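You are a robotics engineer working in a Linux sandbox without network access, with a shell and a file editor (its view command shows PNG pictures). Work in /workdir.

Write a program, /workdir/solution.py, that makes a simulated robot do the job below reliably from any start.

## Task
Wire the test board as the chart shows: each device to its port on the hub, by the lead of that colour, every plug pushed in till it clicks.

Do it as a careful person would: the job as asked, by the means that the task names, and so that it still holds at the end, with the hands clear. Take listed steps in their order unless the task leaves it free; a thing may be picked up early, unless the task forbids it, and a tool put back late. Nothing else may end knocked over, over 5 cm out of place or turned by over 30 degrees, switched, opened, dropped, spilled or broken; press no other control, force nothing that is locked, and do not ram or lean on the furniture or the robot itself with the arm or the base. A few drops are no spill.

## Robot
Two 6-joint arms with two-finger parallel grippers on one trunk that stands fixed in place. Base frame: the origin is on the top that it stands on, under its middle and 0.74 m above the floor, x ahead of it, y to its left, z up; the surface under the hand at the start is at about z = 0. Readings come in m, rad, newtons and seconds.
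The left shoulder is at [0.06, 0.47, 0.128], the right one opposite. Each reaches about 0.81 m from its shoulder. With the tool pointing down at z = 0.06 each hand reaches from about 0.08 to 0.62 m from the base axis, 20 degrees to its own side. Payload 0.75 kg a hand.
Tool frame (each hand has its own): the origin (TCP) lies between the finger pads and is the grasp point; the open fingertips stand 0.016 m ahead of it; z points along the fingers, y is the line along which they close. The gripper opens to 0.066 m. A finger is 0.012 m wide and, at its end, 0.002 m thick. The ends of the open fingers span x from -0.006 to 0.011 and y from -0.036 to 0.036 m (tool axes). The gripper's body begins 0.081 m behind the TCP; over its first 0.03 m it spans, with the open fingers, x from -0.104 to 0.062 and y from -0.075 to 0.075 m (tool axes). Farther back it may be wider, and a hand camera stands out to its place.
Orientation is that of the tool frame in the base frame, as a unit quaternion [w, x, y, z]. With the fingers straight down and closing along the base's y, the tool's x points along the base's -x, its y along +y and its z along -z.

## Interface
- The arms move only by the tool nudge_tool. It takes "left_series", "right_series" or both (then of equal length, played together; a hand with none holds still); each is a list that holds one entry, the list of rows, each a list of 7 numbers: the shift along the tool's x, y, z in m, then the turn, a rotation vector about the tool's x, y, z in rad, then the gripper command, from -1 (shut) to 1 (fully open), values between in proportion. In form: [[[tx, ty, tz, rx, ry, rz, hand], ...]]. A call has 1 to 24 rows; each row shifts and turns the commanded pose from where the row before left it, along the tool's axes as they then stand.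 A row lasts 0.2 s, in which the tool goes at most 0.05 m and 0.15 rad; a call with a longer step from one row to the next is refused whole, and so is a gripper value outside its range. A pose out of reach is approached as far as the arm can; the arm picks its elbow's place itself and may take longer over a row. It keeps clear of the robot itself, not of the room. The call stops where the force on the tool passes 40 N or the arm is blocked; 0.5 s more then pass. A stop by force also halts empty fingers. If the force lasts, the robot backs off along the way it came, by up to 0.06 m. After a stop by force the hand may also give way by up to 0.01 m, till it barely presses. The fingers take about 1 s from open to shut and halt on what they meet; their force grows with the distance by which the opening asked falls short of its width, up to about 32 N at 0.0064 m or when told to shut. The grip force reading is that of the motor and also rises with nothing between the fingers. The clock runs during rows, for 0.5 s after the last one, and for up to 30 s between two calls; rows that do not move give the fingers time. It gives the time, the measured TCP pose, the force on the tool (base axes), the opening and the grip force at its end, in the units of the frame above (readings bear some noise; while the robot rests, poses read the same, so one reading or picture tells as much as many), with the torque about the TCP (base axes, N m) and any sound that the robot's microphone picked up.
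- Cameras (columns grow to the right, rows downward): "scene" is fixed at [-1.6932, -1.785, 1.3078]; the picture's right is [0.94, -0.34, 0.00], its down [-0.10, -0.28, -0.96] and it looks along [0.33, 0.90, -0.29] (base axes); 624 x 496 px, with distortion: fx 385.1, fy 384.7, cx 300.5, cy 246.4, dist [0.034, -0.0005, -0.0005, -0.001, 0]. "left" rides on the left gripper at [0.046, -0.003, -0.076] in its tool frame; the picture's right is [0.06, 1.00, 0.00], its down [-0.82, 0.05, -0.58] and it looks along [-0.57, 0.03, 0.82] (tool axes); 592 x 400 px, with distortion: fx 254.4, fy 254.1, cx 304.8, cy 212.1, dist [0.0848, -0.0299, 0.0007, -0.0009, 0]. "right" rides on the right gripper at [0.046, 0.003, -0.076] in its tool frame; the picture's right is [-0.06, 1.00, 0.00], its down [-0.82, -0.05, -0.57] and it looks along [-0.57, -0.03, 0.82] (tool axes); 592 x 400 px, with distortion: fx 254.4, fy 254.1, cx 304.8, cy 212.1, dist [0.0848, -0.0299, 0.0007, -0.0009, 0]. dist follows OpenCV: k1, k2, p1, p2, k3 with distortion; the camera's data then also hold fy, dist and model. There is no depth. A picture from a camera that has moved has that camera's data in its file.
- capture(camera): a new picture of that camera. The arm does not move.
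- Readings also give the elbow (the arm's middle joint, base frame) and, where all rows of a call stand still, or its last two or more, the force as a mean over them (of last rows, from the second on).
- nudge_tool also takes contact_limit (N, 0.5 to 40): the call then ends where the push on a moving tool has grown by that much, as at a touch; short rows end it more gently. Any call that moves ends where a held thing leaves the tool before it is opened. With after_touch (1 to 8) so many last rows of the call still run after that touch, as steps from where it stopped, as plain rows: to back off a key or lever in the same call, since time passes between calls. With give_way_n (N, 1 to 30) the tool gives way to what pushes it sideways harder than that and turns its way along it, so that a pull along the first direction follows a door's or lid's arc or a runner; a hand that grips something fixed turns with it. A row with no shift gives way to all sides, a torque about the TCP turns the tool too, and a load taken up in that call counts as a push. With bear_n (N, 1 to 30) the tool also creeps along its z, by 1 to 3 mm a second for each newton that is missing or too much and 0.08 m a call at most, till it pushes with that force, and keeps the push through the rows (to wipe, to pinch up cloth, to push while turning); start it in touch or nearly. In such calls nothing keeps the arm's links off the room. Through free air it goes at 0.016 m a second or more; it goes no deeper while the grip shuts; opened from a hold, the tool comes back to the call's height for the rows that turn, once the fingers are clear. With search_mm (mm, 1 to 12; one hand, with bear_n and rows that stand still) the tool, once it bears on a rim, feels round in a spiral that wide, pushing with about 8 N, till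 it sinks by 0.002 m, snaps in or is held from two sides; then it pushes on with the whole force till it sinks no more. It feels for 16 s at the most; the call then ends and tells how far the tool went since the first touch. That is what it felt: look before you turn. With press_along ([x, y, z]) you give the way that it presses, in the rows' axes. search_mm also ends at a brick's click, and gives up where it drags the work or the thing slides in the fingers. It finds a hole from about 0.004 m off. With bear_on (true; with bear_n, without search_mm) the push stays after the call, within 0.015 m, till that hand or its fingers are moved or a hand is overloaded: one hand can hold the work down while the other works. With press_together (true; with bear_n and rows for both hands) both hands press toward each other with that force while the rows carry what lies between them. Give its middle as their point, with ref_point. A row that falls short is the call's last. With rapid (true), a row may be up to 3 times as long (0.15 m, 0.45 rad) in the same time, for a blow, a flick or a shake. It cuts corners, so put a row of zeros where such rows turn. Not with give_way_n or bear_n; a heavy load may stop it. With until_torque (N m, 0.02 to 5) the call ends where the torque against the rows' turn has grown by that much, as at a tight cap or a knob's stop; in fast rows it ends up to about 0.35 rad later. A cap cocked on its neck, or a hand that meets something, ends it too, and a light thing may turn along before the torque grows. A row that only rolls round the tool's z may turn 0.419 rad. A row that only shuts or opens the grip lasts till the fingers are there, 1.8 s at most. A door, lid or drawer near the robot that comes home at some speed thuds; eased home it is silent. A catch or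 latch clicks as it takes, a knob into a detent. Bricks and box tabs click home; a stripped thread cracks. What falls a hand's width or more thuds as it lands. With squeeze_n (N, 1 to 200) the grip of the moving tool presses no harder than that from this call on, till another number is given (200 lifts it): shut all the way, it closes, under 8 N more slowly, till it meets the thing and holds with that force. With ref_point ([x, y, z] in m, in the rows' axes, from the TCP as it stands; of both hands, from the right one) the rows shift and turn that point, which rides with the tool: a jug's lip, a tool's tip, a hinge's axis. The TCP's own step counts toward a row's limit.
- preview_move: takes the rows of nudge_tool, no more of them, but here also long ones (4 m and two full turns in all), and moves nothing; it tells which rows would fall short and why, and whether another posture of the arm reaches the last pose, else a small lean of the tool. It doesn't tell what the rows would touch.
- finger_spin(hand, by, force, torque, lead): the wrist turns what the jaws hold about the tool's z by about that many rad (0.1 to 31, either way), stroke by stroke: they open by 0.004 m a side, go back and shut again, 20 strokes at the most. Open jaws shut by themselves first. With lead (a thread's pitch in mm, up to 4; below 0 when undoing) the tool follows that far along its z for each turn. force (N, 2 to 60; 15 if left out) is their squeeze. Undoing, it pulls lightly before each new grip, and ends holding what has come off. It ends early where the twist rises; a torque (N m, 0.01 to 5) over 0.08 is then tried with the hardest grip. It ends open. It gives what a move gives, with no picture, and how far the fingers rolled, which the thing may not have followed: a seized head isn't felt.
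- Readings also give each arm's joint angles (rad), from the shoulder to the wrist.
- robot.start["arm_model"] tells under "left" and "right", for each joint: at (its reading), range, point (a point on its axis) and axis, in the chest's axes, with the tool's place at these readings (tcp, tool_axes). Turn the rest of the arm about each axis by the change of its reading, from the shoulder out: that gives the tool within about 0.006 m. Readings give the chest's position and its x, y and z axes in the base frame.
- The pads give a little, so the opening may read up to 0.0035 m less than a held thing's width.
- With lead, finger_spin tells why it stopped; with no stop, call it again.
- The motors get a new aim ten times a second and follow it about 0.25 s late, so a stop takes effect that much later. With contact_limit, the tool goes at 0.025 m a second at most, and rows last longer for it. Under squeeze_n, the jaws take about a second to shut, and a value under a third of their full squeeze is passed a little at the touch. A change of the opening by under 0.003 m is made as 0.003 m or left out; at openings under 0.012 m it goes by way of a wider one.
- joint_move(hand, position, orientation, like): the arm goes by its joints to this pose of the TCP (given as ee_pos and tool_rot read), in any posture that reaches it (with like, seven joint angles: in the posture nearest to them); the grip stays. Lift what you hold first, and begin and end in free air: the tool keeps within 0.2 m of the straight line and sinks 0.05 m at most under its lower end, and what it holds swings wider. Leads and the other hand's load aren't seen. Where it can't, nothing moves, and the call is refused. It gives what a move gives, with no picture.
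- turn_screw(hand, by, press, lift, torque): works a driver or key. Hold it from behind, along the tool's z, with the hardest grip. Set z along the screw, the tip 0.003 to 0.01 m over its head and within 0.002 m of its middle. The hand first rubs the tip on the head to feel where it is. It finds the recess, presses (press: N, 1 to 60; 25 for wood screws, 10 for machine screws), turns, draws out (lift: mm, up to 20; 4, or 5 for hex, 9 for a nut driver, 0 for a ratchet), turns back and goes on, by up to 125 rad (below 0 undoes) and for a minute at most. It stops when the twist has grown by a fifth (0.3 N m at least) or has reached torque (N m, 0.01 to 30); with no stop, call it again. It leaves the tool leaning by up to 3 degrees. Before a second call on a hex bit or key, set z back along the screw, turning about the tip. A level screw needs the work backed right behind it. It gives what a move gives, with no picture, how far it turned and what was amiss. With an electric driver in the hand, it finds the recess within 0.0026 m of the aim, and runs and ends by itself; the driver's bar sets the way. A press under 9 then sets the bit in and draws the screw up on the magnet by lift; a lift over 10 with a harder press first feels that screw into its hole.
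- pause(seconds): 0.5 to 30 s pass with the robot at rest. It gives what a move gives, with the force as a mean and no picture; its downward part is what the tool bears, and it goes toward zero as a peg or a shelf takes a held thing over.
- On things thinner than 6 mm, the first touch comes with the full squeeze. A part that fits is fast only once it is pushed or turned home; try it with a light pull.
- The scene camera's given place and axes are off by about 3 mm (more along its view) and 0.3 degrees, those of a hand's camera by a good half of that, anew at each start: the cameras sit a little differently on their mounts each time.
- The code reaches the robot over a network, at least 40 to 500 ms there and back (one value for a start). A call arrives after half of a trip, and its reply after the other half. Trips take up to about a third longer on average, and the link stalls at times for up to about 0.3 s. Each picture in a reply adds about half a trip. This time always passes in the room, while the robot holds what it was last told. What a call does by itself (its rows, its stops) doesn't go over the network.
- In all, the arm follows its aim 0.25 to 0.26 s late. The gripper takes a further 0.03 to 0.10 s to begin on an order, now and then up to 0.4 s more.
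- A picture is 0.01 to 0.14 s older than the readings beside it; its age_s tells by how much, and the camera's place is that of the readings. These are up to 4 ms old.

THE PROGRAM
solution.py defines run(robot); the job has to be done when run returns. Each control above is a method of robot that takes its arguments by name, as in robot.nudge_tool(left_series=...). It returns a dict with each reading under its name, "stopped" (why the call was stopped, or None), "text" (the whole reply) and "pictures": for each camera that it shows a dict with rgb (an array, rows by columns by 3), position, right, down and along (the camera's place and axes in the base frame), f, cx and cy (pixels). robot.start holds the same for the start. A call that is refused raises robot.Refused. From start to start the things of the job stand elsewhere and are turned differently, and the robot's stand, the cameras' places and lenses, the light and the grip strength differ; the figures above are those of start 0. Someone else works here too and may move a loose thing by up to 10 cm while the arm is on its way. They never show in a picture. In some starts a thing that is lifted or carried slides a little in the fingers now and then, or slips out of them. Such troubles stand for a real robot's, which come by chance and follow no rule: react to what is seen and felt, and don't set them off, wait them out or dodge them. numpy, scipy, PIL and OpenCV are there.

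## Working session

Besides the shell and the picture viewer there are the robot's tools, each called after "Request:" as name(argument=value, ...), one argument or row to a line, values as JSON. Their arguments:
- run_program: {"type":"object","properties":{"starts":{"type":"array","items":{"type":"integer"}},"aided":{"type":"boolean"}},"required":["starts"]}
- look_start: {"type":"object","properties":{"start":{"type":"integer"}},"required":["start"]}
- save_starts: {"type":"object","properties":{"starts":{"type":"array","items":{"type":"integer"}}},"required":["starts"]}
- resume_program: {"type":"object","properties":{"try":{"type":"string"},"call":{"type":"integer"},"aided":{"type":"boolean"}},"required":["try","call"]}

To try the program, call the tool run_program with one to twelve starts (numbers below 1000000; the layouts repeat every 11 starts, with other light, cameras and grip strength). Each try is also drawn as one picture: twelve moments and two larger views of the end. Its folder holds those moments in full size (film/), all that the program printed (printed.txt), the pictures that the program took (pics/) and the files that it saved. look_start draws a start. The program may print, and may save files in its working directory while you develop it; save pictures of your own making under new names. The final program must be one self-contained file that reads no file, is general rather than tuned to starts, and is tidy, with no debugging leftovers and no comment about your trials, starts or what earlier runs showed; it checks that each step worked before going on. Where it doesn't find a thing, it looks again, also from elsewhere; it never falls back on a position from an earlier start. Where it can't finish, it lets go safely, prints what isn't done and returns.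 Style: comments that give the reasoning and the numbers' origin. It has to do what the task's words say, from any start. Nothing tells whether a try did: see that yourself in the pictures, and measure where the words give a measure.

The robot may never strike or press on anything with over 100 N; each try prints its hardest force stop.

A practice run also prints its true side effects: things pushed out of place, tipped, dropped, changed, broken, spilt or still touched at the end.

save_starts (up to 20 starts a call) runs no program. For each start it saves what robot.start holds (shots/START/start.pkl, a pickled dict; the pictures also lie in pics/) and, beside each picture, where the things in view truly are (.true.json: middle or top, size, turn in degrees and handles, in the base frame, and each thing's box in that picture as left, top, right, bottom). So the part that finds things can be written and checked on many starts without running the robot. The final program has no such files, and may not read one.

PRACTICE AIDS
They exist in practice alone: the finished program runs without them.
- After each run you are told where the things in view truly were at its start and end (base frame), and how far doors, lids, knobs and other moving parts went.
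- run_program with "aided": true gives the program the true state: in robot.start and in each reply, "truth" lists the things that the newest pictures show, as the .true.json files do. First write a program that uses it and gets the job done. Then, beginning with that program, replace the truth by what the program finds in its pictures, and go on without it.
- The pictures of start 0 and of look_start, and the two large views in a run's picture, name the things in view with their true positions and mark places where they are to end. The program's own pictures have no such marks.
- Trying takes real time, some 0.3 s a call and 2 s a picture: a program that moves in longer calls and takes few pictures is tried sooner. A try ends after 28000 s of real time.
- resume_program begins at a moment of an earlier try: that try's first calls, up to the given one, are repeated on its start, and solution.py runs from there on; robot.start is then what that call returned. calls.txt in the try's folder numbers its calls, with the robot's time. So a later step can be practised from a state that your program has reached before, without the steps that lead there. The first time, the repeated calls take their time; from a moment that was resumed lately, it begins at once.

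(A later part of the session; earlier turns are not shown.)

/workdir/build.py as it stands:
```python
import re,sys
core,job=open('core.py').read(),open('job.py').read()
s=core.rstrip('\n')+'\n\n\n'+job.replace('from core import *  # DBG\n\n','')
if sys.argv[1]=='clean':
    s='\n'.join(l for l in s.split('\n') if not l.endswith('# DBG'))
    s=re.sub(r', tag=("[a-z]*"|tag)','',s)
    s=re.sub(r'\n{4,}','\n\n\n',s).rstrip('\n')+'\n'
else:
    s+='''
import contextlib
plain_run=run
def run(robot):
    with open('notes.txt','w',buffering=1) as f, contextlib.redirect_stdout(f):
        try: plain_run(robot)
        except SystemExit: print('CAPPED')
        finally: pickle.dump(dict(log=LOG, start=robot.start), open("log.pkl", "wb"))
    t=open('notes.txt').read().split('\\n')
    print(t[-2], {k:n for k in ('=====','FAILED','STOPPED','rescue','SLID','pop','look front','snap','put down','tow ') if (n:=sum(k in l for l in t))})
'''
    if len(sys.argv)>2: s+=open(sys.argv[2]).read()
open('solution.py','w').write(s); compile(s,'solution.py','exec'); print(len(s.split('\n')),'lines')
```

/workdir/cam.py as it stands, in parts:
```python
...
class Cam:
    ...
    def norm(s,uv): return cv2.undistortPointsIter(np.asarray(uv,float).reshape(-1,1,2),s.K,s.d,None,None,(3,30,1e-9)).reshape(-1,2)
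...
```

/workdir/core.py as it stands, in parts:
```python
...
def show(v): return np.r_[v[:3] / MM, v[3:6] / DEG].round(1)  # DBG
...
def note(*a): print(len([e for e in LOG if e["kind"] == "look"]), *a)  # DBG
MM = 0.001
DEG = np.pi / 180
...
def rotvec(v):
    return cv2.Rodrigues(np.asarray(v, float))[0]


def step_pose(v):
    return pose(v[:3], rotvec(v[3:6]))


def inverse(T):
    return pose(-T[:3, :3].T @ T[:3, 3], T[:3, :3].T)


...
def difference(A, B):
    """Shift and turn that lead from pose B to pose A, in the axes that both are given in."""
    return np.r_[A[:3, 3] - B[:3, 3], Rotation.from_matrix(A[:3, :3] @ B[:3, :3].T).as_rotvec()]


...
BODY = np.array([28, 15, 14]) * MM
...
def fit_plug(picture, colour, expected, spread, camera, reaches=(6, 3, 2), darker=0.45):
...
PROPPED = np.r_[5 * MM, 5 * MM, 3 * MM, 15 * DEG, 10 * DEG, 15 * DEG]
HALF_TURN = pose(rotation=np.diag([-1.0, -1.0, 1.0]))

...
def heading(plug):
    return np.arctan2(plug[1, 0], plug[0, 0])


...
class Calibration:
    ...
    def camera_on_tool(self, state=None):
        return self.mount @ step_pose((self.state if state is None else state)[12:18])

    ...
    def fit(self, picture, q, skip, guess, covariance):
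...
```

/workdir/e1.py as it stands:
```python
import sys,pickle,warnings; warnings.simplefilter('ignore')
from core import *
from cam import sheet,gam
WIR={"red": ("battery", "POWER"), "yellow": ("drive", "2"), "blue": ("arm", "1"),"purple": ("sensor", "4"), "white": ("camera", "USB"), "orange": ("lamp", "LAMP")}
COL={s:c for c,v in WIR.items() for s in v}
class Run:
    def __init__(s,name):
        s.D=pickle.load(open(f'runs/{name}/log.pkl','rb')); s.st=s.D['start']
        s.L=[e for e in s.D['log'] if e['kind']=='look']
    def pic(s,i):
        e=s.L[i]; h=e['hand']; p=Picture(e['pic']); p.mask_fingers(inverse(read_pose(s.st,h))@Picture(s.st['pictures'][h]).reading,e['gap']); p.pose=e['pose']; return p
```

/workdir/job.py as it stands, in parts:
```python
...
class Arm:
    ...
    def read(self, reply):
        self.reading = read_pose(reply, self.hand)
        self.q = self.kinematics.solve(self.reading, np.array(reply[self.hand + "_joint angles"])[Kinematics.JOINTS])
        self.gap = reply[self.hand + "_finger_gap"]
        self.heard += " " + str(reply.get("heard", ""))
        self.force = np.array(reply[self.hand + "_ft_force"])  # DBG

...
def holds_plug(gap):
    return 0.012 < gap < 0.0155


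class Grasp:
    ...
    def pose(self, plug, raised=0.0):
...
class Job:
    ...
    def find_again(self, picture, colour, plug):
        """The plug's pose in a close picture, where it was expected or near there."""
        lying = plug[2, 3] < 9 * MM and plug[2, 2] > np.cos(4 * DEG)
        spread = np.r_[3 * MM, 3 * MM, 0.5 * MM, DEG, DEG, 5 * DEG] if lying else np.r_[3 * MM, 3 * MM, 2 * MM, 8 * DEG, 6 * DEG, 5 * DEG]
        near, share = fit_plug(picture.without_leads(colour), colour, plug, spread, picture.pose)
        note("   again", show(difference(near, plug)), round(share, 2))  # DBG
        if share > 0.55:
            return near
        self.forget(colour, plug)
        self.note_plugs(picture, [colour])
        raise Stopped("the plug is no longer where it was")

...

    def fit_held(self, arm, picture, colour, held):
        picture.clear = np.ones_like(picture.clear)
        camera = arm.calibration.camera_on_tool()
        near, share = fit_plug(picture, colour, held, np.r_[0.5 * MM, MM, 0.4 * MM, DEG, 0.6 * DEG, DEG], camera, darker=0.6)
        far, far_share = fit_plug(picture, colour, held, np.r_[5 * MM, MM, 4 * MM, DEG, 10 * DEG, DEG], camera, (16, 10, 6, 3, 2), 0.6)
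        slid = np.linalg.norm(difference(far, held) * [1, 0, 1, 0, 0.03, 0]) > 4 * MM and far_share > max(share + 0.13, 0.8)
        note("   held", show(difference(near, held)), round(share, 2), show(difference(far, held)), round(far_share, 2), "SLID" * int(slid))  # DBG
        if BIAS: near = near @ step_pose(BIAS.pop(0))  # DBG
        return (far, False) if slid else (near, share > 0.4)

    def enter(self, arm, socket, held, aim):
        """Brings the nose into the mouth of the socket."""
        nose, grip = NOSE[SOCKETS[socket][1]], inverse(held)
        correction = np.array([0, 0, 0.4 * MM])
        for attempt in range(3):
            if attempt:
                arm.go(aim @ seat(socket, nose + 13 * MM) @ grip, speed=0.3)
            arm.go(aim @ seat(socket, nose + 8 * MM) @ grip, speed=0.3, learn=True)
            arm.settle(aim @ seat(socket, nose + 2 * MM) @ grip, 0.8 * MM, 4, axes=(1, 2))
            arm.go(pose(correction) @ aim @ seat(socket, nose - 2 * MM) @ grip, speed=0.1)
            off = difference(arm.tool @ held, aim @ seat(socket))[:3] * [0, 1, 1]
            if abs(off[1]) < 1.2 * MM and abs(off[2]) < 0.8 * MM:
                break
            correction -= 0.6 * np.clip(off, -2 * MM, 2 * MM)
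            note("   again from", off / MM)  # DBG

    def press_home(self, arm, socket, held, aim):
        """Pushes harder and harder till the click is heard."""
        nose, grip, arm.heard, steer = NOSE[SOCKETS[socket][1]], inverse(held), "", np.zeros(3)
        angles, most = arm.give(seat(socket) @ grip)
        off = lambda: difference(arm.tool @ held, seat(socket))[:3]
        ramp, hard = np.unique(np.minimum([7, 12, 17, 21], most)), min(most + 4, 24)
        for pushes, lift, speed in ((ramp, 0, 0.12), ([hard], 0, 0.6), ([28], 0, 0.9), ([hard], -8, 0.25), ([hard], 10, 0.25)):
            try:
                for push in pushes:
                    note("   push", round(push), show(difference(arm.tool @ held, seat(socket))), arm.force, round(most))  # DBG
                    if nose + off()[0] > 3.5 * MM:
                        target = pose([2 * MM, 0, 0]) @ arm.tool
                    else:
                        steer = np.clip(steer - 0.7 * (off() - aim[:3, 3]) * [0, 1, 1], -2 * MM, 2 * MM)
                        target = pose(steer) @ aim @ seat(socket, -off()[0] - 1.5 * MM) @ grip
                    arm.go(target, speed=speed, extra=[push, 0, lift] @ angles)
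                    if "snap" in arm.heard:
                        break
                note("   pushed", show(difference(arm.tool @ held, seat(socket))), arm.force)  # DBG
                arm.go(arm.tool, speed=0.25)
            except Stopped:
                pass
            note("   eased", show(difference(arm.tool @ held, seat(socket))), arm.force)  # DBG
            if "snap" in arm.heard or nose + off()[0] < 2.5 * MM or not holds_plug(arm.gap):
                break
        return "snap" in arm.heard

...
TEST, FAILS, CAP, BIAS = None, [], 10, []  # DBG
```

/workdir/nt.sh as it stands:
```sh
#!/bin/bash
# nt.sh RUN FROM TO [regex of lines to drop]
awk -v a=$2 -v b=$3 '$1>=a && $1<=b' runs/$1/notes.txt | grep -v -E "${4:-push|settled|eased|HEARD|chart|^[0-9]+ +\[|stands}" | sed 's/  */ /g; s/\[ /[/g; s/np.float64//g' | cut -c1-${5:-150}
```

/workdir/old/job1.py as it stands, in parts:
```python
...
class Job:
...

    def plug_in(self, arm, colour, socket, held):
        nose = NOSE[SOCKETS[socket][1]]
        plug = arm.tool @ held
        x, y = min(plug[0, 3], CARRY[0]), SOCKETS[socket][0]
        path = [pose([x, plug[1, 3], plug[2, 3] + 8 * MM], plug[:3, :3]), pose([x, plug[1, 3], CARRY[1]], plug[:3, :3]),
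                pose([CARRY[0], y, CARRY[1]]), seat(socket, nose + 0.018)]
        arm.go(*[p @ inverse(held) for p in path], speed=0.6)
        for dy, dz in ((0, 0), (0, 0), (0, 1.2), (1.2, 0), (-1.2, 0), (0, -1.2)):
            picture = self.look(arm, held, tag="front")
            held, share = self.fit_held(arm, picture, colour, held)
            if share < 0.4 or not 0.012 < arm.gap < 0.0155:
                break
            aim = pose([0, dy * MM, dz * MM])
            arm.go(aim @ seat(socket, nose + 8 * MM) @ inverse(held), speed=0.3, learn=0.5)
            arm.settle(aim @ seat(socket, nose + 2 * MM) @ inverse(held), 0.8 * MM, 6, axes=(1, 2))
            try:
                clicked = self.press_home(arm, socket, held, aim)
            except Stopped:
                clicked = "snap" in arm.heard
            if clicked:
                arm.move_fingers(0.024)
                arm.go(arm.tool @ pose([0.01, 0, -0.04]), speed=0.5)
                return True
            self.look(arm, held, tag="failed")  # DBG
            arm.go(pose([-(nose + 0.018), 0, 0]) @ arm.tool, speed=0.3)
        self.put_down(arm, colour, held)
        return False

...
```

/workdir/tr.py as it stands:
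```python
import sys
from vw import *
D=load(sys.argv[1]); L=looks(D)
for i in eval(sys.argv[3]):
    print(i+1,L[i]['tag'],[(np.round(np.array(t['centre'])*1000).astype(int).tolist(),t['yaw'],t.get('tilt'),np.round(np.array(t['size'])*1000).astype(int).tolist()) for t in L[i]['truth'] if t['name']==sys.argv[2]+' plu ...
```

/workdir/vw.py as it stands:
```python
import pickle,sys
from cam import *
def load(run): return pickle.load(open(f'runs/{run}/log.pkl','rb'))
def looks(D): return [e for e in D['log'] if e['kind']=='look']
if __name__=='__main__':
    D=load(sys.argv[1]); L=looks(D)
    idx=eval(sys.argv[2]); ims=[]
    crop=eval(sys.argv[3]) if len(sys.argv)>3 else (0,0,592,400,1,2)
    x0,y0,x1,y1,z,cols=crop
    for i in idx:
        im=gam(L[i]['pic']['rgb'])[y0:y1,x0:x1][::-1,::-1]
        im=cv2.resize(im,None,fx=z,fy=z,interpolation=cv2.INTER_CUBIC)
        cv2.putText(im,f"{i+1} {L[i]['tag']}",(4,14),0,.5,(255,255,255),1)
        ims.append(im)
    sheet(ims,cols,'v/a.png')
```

View /workdir/runs/023_start25/film.png

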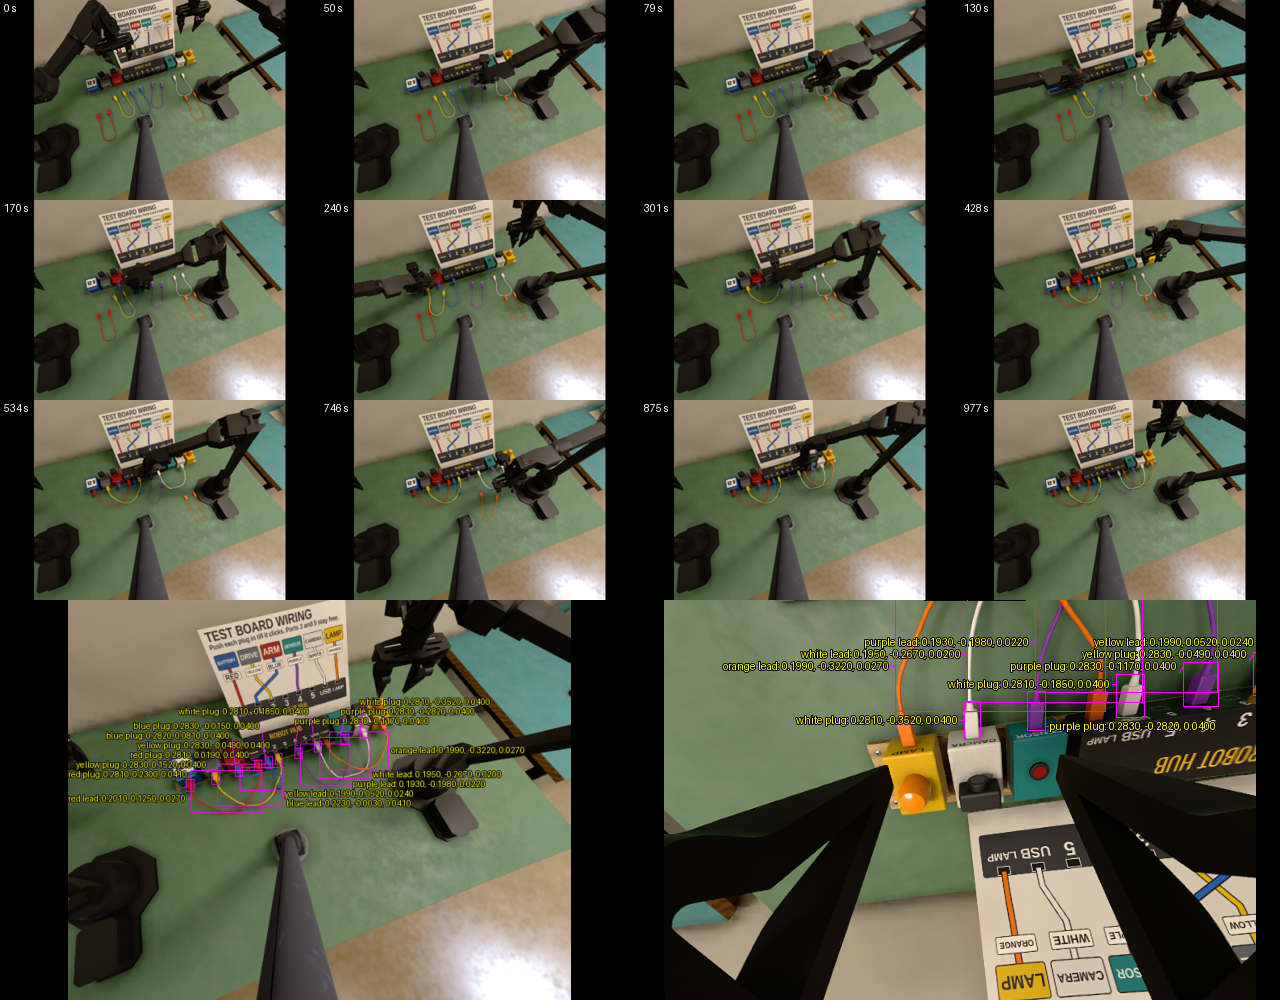

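```bash
cd /workdir && python tr.py 023_start25 orange "[59,60,61,62,63,64,66,68]" | cut -c1-200; ./nt.sh 023_start25 61 62 'XXX' 130 | head -24; python vw.py 023_start25 "[60,61,62,68,72,73]"
```

```text
60 view []
61 hover []
62 front []
63 failed []
64 front []
65 failed []
67 view []
69 front []
61 wider ({}, 1)
61 again [-0.7 0.1 -0.3 -0.3 -0. 0. ] 0.88
61 plan right [4. 2. 0. 28. 0.] clutter 0.09 plain 0.14 bend 2.09
61 settled 0 [1.9 -0.8 -2. -0.4 -0.3 -0.2] [1.1 0.4 3.7]
61 settled 1 [0.7 0.3 1. -0.3 -0.3 0. ] [-1.1 -5.3 0.9]
61 grip 0.0139 [4.8 0.4 16.8 -0.3 -176.2 -0.6]
61 back 0 [0.0, 0.04, 0.15, 0.19, 0.2]
62 look front ['LAMP'] [-0. 0. -0. 0. 0. 0.]
62 held [-1.1 0.5 -0.8 0.6 -0.3 1.6] 0.56 [1.1 0.9 -3.4 -0.6 -11.6 0.3] 0.59 
62 settled 0 [0.2 0.4 0.7 0.2 -0.2 0.2] [-4.7 -4.5 0.3]
62 push 7 [-6.4 -0.1 0.1 -0.2 0.3 0.2] [-3.9 -3.2 0.8] 29
62 push 12 [1. -3.6 0.2 -0.2 -0.3 -0.6] [-2.4 1.7 1.7] 29
62 push 17 [0.8 -2.8 0.3 -0.1 0. -0.9] [-21.9 -4.2 1.8] 29
62 push 21 [0.7 -2.6 0.3 -0.1 0.1 -0.9] [-26.8 -5.8 0.5] 29
62 pushed [0.6 -2.4 0.4 0. 0.4 -1.1] [-32. -4.7 -0.3]
62 eased [0.7 -3.5 0.5 -0.1 0.5 -1.2] [-2.8 -3. 0. ]
62 push 24 [0.7 -3.5 0.5 -0.1 0.5 -1.2] [-2.8 -3. 0. ] 29
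62 pushed [0.6 -2.2 0.8 0. 0.7 -1.3] [-35.2 -3.2 -0.6]
62 eased [1.1 -3.6 0.7 -0.2 0.8 -1.6] [-3.3 -3.5 0.6]
62 push 28 [1.1 -3.6 0.7 -0.2 0.8 -1.6] [-3.3 -3.5 0.6] 29
62 pushed [0.6 -2. 0.8 -0.1 0.9 -1.7] [-36.1 -3.6 -3.6]
62 eased [0.6 -3.6 0.7 -0.2 1. -1.8] [-1.7 -1.8 0.7]
62 push 24 [0.6 -3.6 0.7 -0.2 1. -1.8] [-1.7 -1.8 0.7] 29
62 pushed [0.6 -2.1 1. -0.1 1. -1.8] [-34. -4.4 9.4]
```

View /workdir/v/a.png

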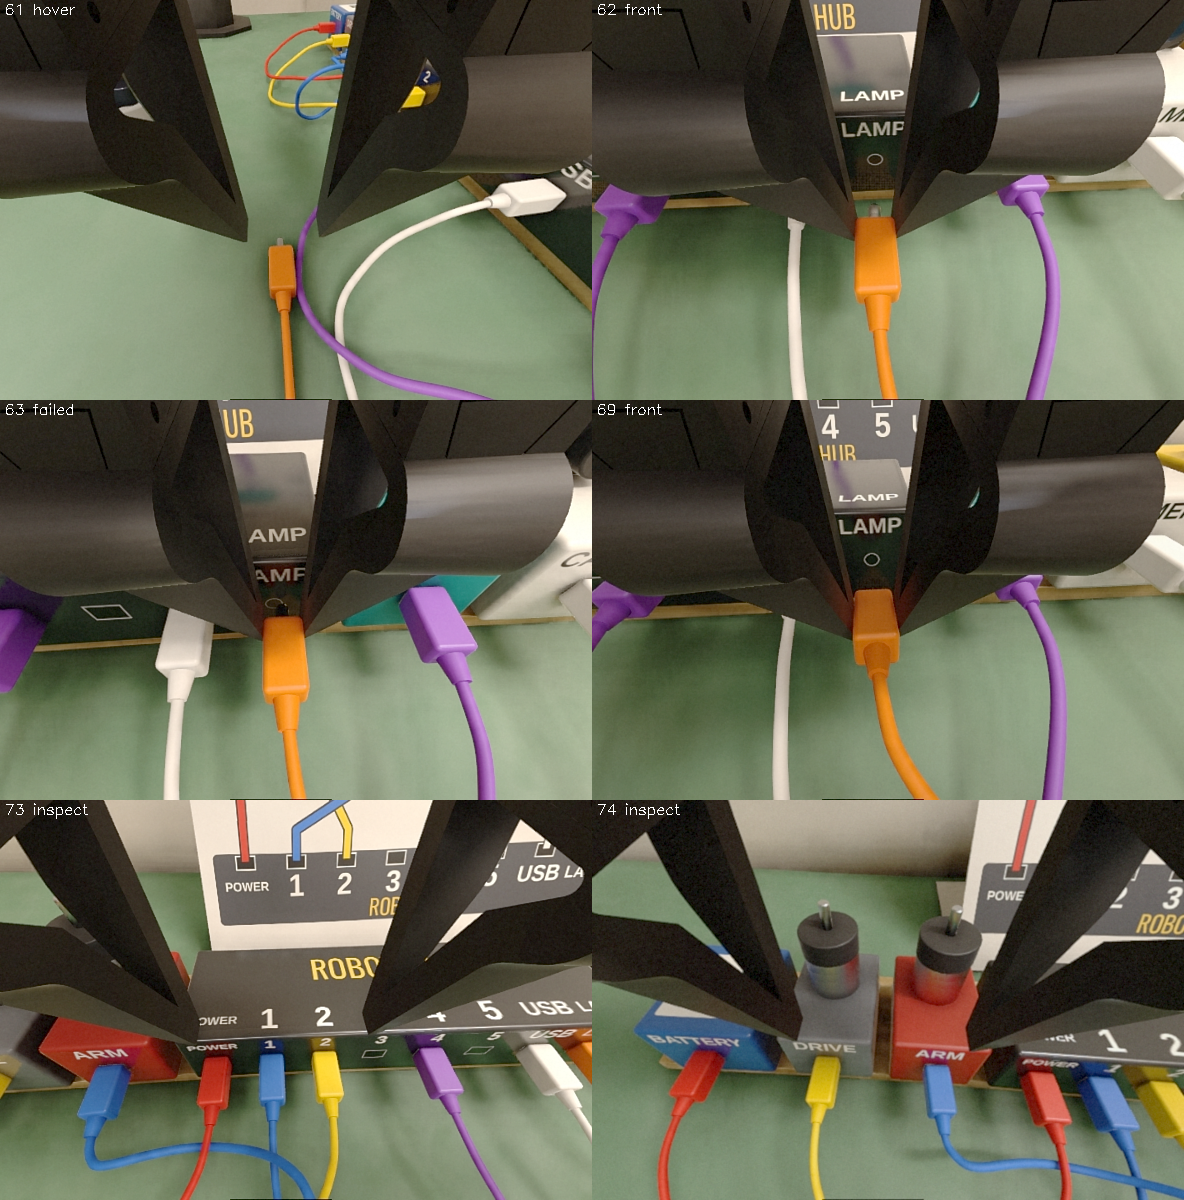

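```bash
cd /workdir && cat > st.py <<'E'
import glob,collections,sys,re
C=collections.defaultdict(list)
for f in sorted(glob.glob(f'runs/{sys.argv[1]}_*/notes.txt')):
    last=None;eased=0;r=f.split('/')[1]
    for l in open(f):
        w=l.split()
        if '=====' in l: s=' '.join(w[2:4])
        if ' plan ' in l: plan=l[l.index('['):l.index(']')+1]
        if 'look front' in l: eased=0
        if '   held' in l:
            held=l; sh=float(l.split(']')[1].split()[0])
            if sh<0.7 or 'SLID' in l: print('POOR',r,s,re.sub(' +',' ',plan+l),end='')
        if len(w)>2 and w[1]=='push': last=int(w[2]); most=w[-1]
        if len(w)>2 and w[1]=='eased': eased+=1
        if 'snap' in l and 'HEARD' in l:
            C[r].append(f"{last}"+"*"*eased)
            if eased>1: print('LATE',eased,r,s,re.sub(' +',' ',plan+held),end='')
for k,v in C.items(): print(k,' '.join(v))
E
python st.py 023; python hs.py 023_start{4,10,11,12,13,14,16,23,25,26}; grep FAILED runs/023*/notes.txt
```

```text
LATE 2 023_start10 orange lamp [36. -1. 0. 28. 0.]49 held [ 0. -0.2 -0.3 0.2 -0.1 0.1] 0.91 [ 0.1 -0.1 -0.5 0.3 0.2 0.2] 0.9 
LATE 2 023_start13 blue arm [28. -1. 0. 28. 0.]19 held [-0.3 -0.9 -0.3 -0.2 -0.9 0.2] 0.97 [-0.4 -0.9 0.1 -0.1 -2. 0.3] 1.0 
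POOR 023_start14 white USB [20. -1. 0. 28. 0.]40 held [-0.9 -1. -0.1 -0.1 -1.4 -0. ] 0.8 [ -0.9 -1.1 1.4 -0.3 -11.2 -0.1] 0.96 SLID
POOR 023_start25 purple sensor [12. -9. 0. 21. 0.]46 held [-1.2 0.9 0.8 0. 0.5 0.6] 0.81 [-2.6 0.8 3.3 -0.3 -3.8 0.5] 0.96 SLID
LATE 3 023_start25 purple sensor [20. -1. 0. 28. 0.]49 held [-1. 1. 0.2 -0.5 0.8 -0. ] 0.97 [-1. 1. 0.1 -0.5 1.9 -0.1] 0.97 
POOR 023_start25 orange lamp [12. -1. 0. 28. 0.]58 held [-1.2 0.8 0.4 -0.2 0.7 0.7] 0.68 [-1.4 0.8 0.2 -0. 3.4 0.6] 0.65 
POOR 023_start25 orange LAMP [ 4. 2. 0. 28. 0.]62 held [-1.1 0.5 -0.8 0.6 -0.3 1.6] 0.56 [ 1.1 0.9 -3.4 -0.6 -11.6 0.3] 0.59 
POOR 023_start25 orange LAMP [ 4. 2. 0. 28. 0.]64 held [-1.4 -0.4 -0.6 1. -0.3 1.1] 0.49 [-0.2 -0.2 -1.8 0.4 -9.5 0.5] 0.49 
LATE 3 023_start25 orange LAMP [12. 2. 0. 28. 0.]69 held [ 0.6 0.7 -0.4 0.2 1.1 -0.1] 0.9 [ 1. 0.8 -2.3 -0. 8.4 -0.2] 0.94 
023_start10 20 14 17 17 21 16 17 21 17 28** 21 17
023_start11 17 21 17 17 17 17 17 17 16 17 17 17
023_start12 17 17 21 17 17 17 17 17 21 17 17 17
023_start13 28** 17 21 17 21 17 20* 17 17 17 17 21
023_start14 17 17 17 17 17 17 17 21 17 21 24* 17
023_start16 21 17 21 17 21 17 17 21 17 17 21 17
023_start23 17 21 17 17 17 17 17 17 17 17 17 21
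023_start25 21 17 17 17 21 17 21 21 17 24*** 21 24***
023_start26 17 16 21 17 17 21 21 17 21 13 17 21
023_start4 21 20* 17 17 17 17 21 17 17 12 17 21
116 mean [-0.2681  1.8364  0.744 ] sd [ 2.7155 18.9175  0.556 ]
023_start4 23 blue 1 [-1.4882 -0.5646  0.4176] 16
023_start4 37 orange lamp [ 27.845  204.5548   0.9075] 14
023_start10 20 blue 1 [-2.1042 -0.4286  1.8801] 14
023_start10 29 yellow 2 [ 0.9295 -0.331   0.9099] 15
023_start10 42 white camera [-0.5661  0.4075 -0.4109] 17
023_start10 45 orange LAMP [ 0.8986 -0.6375  0.3834] 16
023_start11 36 red battery [-0.2952 -0.2684  1.1827] 16
023_start12 30 white USB [ 0.948  -0.4161  0.5447] 15
023_start13 26 yellow drive [-1.0404 -0.6456  0.3209] 16
023_start13 37 red POWER [-1.1209 -0.4577  1.5005] 16
023_start14 40 white USB [ 0.454  -1.0695 -1.1825] 23
023_start23 26 white camera [ 0.8019 -0.82   -0.0529] 15
023_start23 30 white USB [ 0.802  -0.9747  0.8053] 15
023_start23 62 red battery [-2.0486  0.3839  1.2246] 14
023_start26 60 red battery [-2.835   0.885  -0.0526] 14
runs/023_start26/notes.txt:49 FAILED ('yellow',) the fingers did not get down beside the plug
runs/023_start4/notes.txt:49 FAILED ('yellow',) the fingers did not get down beside the plug
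```

```bash
cd /workdir && cat > hs3.py <<'E'
from e1 import *
import glob,time
NEAR=np.r_[0.5 * MM, MM, 0.4 * MM, DEG, 0.6 * DEG, DEG]; FAR=np.r_[5 * MM, MM, 2 * MM, DEG, 10 * DEG, DEG]
from multiprocessing import Pool
def work(name):
    R=Run(name); col={}; out=[]
    for l in open(f'runs/{name}/notes.txt'):
        if '=====' in l and 'again' not in l: c,s=l.split()[2:4]
        if '   held' in l: col.setdefault(int(l.split()[0])-1,(c,s))
    for i,(c,s) in col.items():
        e=R.L[i]; p=R.pic(i); p.clear=np.ones_like(p.clear); cam=inverse(e['tool'])@e['pose']; held=e['held']
        near,sh=fit_plug(p,c,held,NEAR,cam,darker=0.6)
        fits=[fit_plug(p,c,held@step_pose(np.r_[x*MM,0,0,0,a*DEG,0]),FAR,cam,(12,6,3,2),0.6) for x,a in((0,0),(-7,0),(-7,20),(-7,-20),(-13,0),(-13,20),(5,0))]
        k=int(np.argmax([f[1] for f in fits])); far,fs=fits[k]
        d=show(difference(inverse(held)@far,np.eye(4)))
        T=[t for t in e['truth'] or [] if t['name']==c+' plug' and 0.03<t['centre'][2]<0.06]
        out.append((name,i+1,c,round(sh,2),round(fs,2),k,d[[0,2,4]],[round((t['foot_top_z'][1]-t['foot_top_z'][0]-0.014)/0.05/DEG) for t in T]))
    return out
names=[f.split('/')[1] for f in glob.glob('runs/023_*')+glob.glob('runs/021_*')+glob.glob('runs/014_start[012]')]
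with Pool(2) as P: O=sum(P.map(work,names),[])
print(len(O))
for o in O:
    if o[4]>o[3]+0.09 or o[3]<0.7: print(*o)
E
time python hs3.py
```

```text
247
023_start14 40 white 0.8 0.96 0 [  1.3  -1.  -11.1] [10, 0]
023_start14 49 purple 0.77 0.93 2 [ 2.3 -2.4 -3. ] [0, 0]
023_start25 46 purple 0.81 0.96 0 [ 3.3 -2.7 -4. ] [1, 0]
023_start25 58 orange 0.68 0.68 3 [1.3 0.1 3.4] []
023_start25 62 orange 0.56 1.0 1 [-10.4  -0.6   5. ] []
023_start25 64 orange 0.49 1.0 1 [-11.5  -1.5   5.3] []
023_start12 36 purple 0.78 0.97 3 [  2.2  -2.7 -32. ] [1, 1]
021_start14 48 purple 0.83 0.94 1 [ 2.  -2.6 -3.8] [1, 0]
021_start9 42 white 0.45 0.59 2 [-0.1 -6.8 40.9] [0]
021_start7 31 blue 0.88 0.99 0 [ 2.  -1.6 -2.4] [0]
014_start2 51 white 0.6 0.62 3 [ 0.3  0.8 -5.4] [0]
real	1m19.506s
user	2m9.432s
sys	0m9.474s
```

```bash
cd /workdir && python - <<'E'
s=open('job.py').read()
def rep(a,b):
    global s
    assert a in s,a
    s=s.replace(a,b)
a=s.index("    def fit_held("); b=s.index("    def enter(")
s=s[:a]+'''    def fit_held(self, arm, picture, colour, socket, held):
        picture.clear = np.ones_like(picture.clear)
        camera = arm.calibration.camera_on_tool()
        near, share = fit_plug(picture, colour, held, HELD, camera, darker=0.6)
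        fits = [fit_plug(picture, colour, held @ pose([x * MM, 0, 0]), SLID, camera, (12, 6, 3, 2), 0.6) for x in (0, -7, -13, 5)]
        far, far_share = max(fits, key=lambda fit: fit[1])
        moved = np.linalg.norm(difference(far, held) * [1, 0, 1, 0, 0.03, 0]) > 4 * MM
        slid = moved and far_share > max(share + min(0.15 + 0.1 * self.misses[socket], 0.3), 0.8)
        note("   held", show(difference(near, held)), round(share, 2), show(difference(far, held)), round(far_share, 2), "SLID" * int(slid))  # DBG
        if BIAS: near = near @ step_pose(BIAS.pop(0))  # DBG
        return (far, False) if slid else (near, share > 0.4 or self.misses[socket] % 2 == 1)

'''+s[b:]
rep('''colour, held)
            if not (in_place and holds_plug(arm.gap)):
''','''colour, socket, held)
            if not (in_place and holds_plug(arm.gap)):
                self.misses[socket] += 1
''')
rep("((ramp, 0, 0.12), ([hard], 0, 0.6), ([28], 0, 0.9), ([hard], -8, 0.25), ([hard], 10, 0.25))","((ramp, 0, 0.12), ([hard], 0, 0.6), ([26], -7, 0.3), ([26], 9, 0.3), ([28], -3, 0.9))")
rep('''or nose + off()[0] < 2.5 * MM or not''','''or nose + off()[0] < 2.5 * MM or abs(off()[1]) > 2.5 * MM or not''')
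rep('''        lying = plug[2, 3] < 9 * MM and plug[2, 2] > np.cos(4 * DEG)
        spread = np.r_[3 * MM, 3 * MM, 0.5 * MM, DEG, DEG, 5 * DEG] if lying else np.r_[3 * MM, 3 * MM, 2 * MM, 8 * DEG, 6 * DEG, 5 * DEG]
''','''        spread = np.r_[3 * MM, 3 * MM, 2 * MM, 8 * DEG, 6 * DEG, 5 * DEG]
        if plug[2, 3] < 9 * MM and plug[2, 2] > np.cos(4 * DEG):
            plug = pose([*plug[:2, 3], BODY[2] / 2], rotvec([0, 0, heading(plug)]))
            spread = np.r_[3 * MM, 3 * MM, 0.2 * MM, DEG, DEG, 5 * DEG]
''')
open('job.py','w').write(s)
s=open('core.py').read()
rep('''HALF_TURN =''','''HELD = np.r_[0.5 * MM, MM, 0.4 * MM, DEG, 0.6 * DEG, DEG]
SLID = np.r_[5 * MM, MM, 2 * MM, DEG, 10 * DEG, DEG]
HALF_TURN =''')
open('core.py','w').write(s)
E
python build.py debug
```

```text
1400 lines
```

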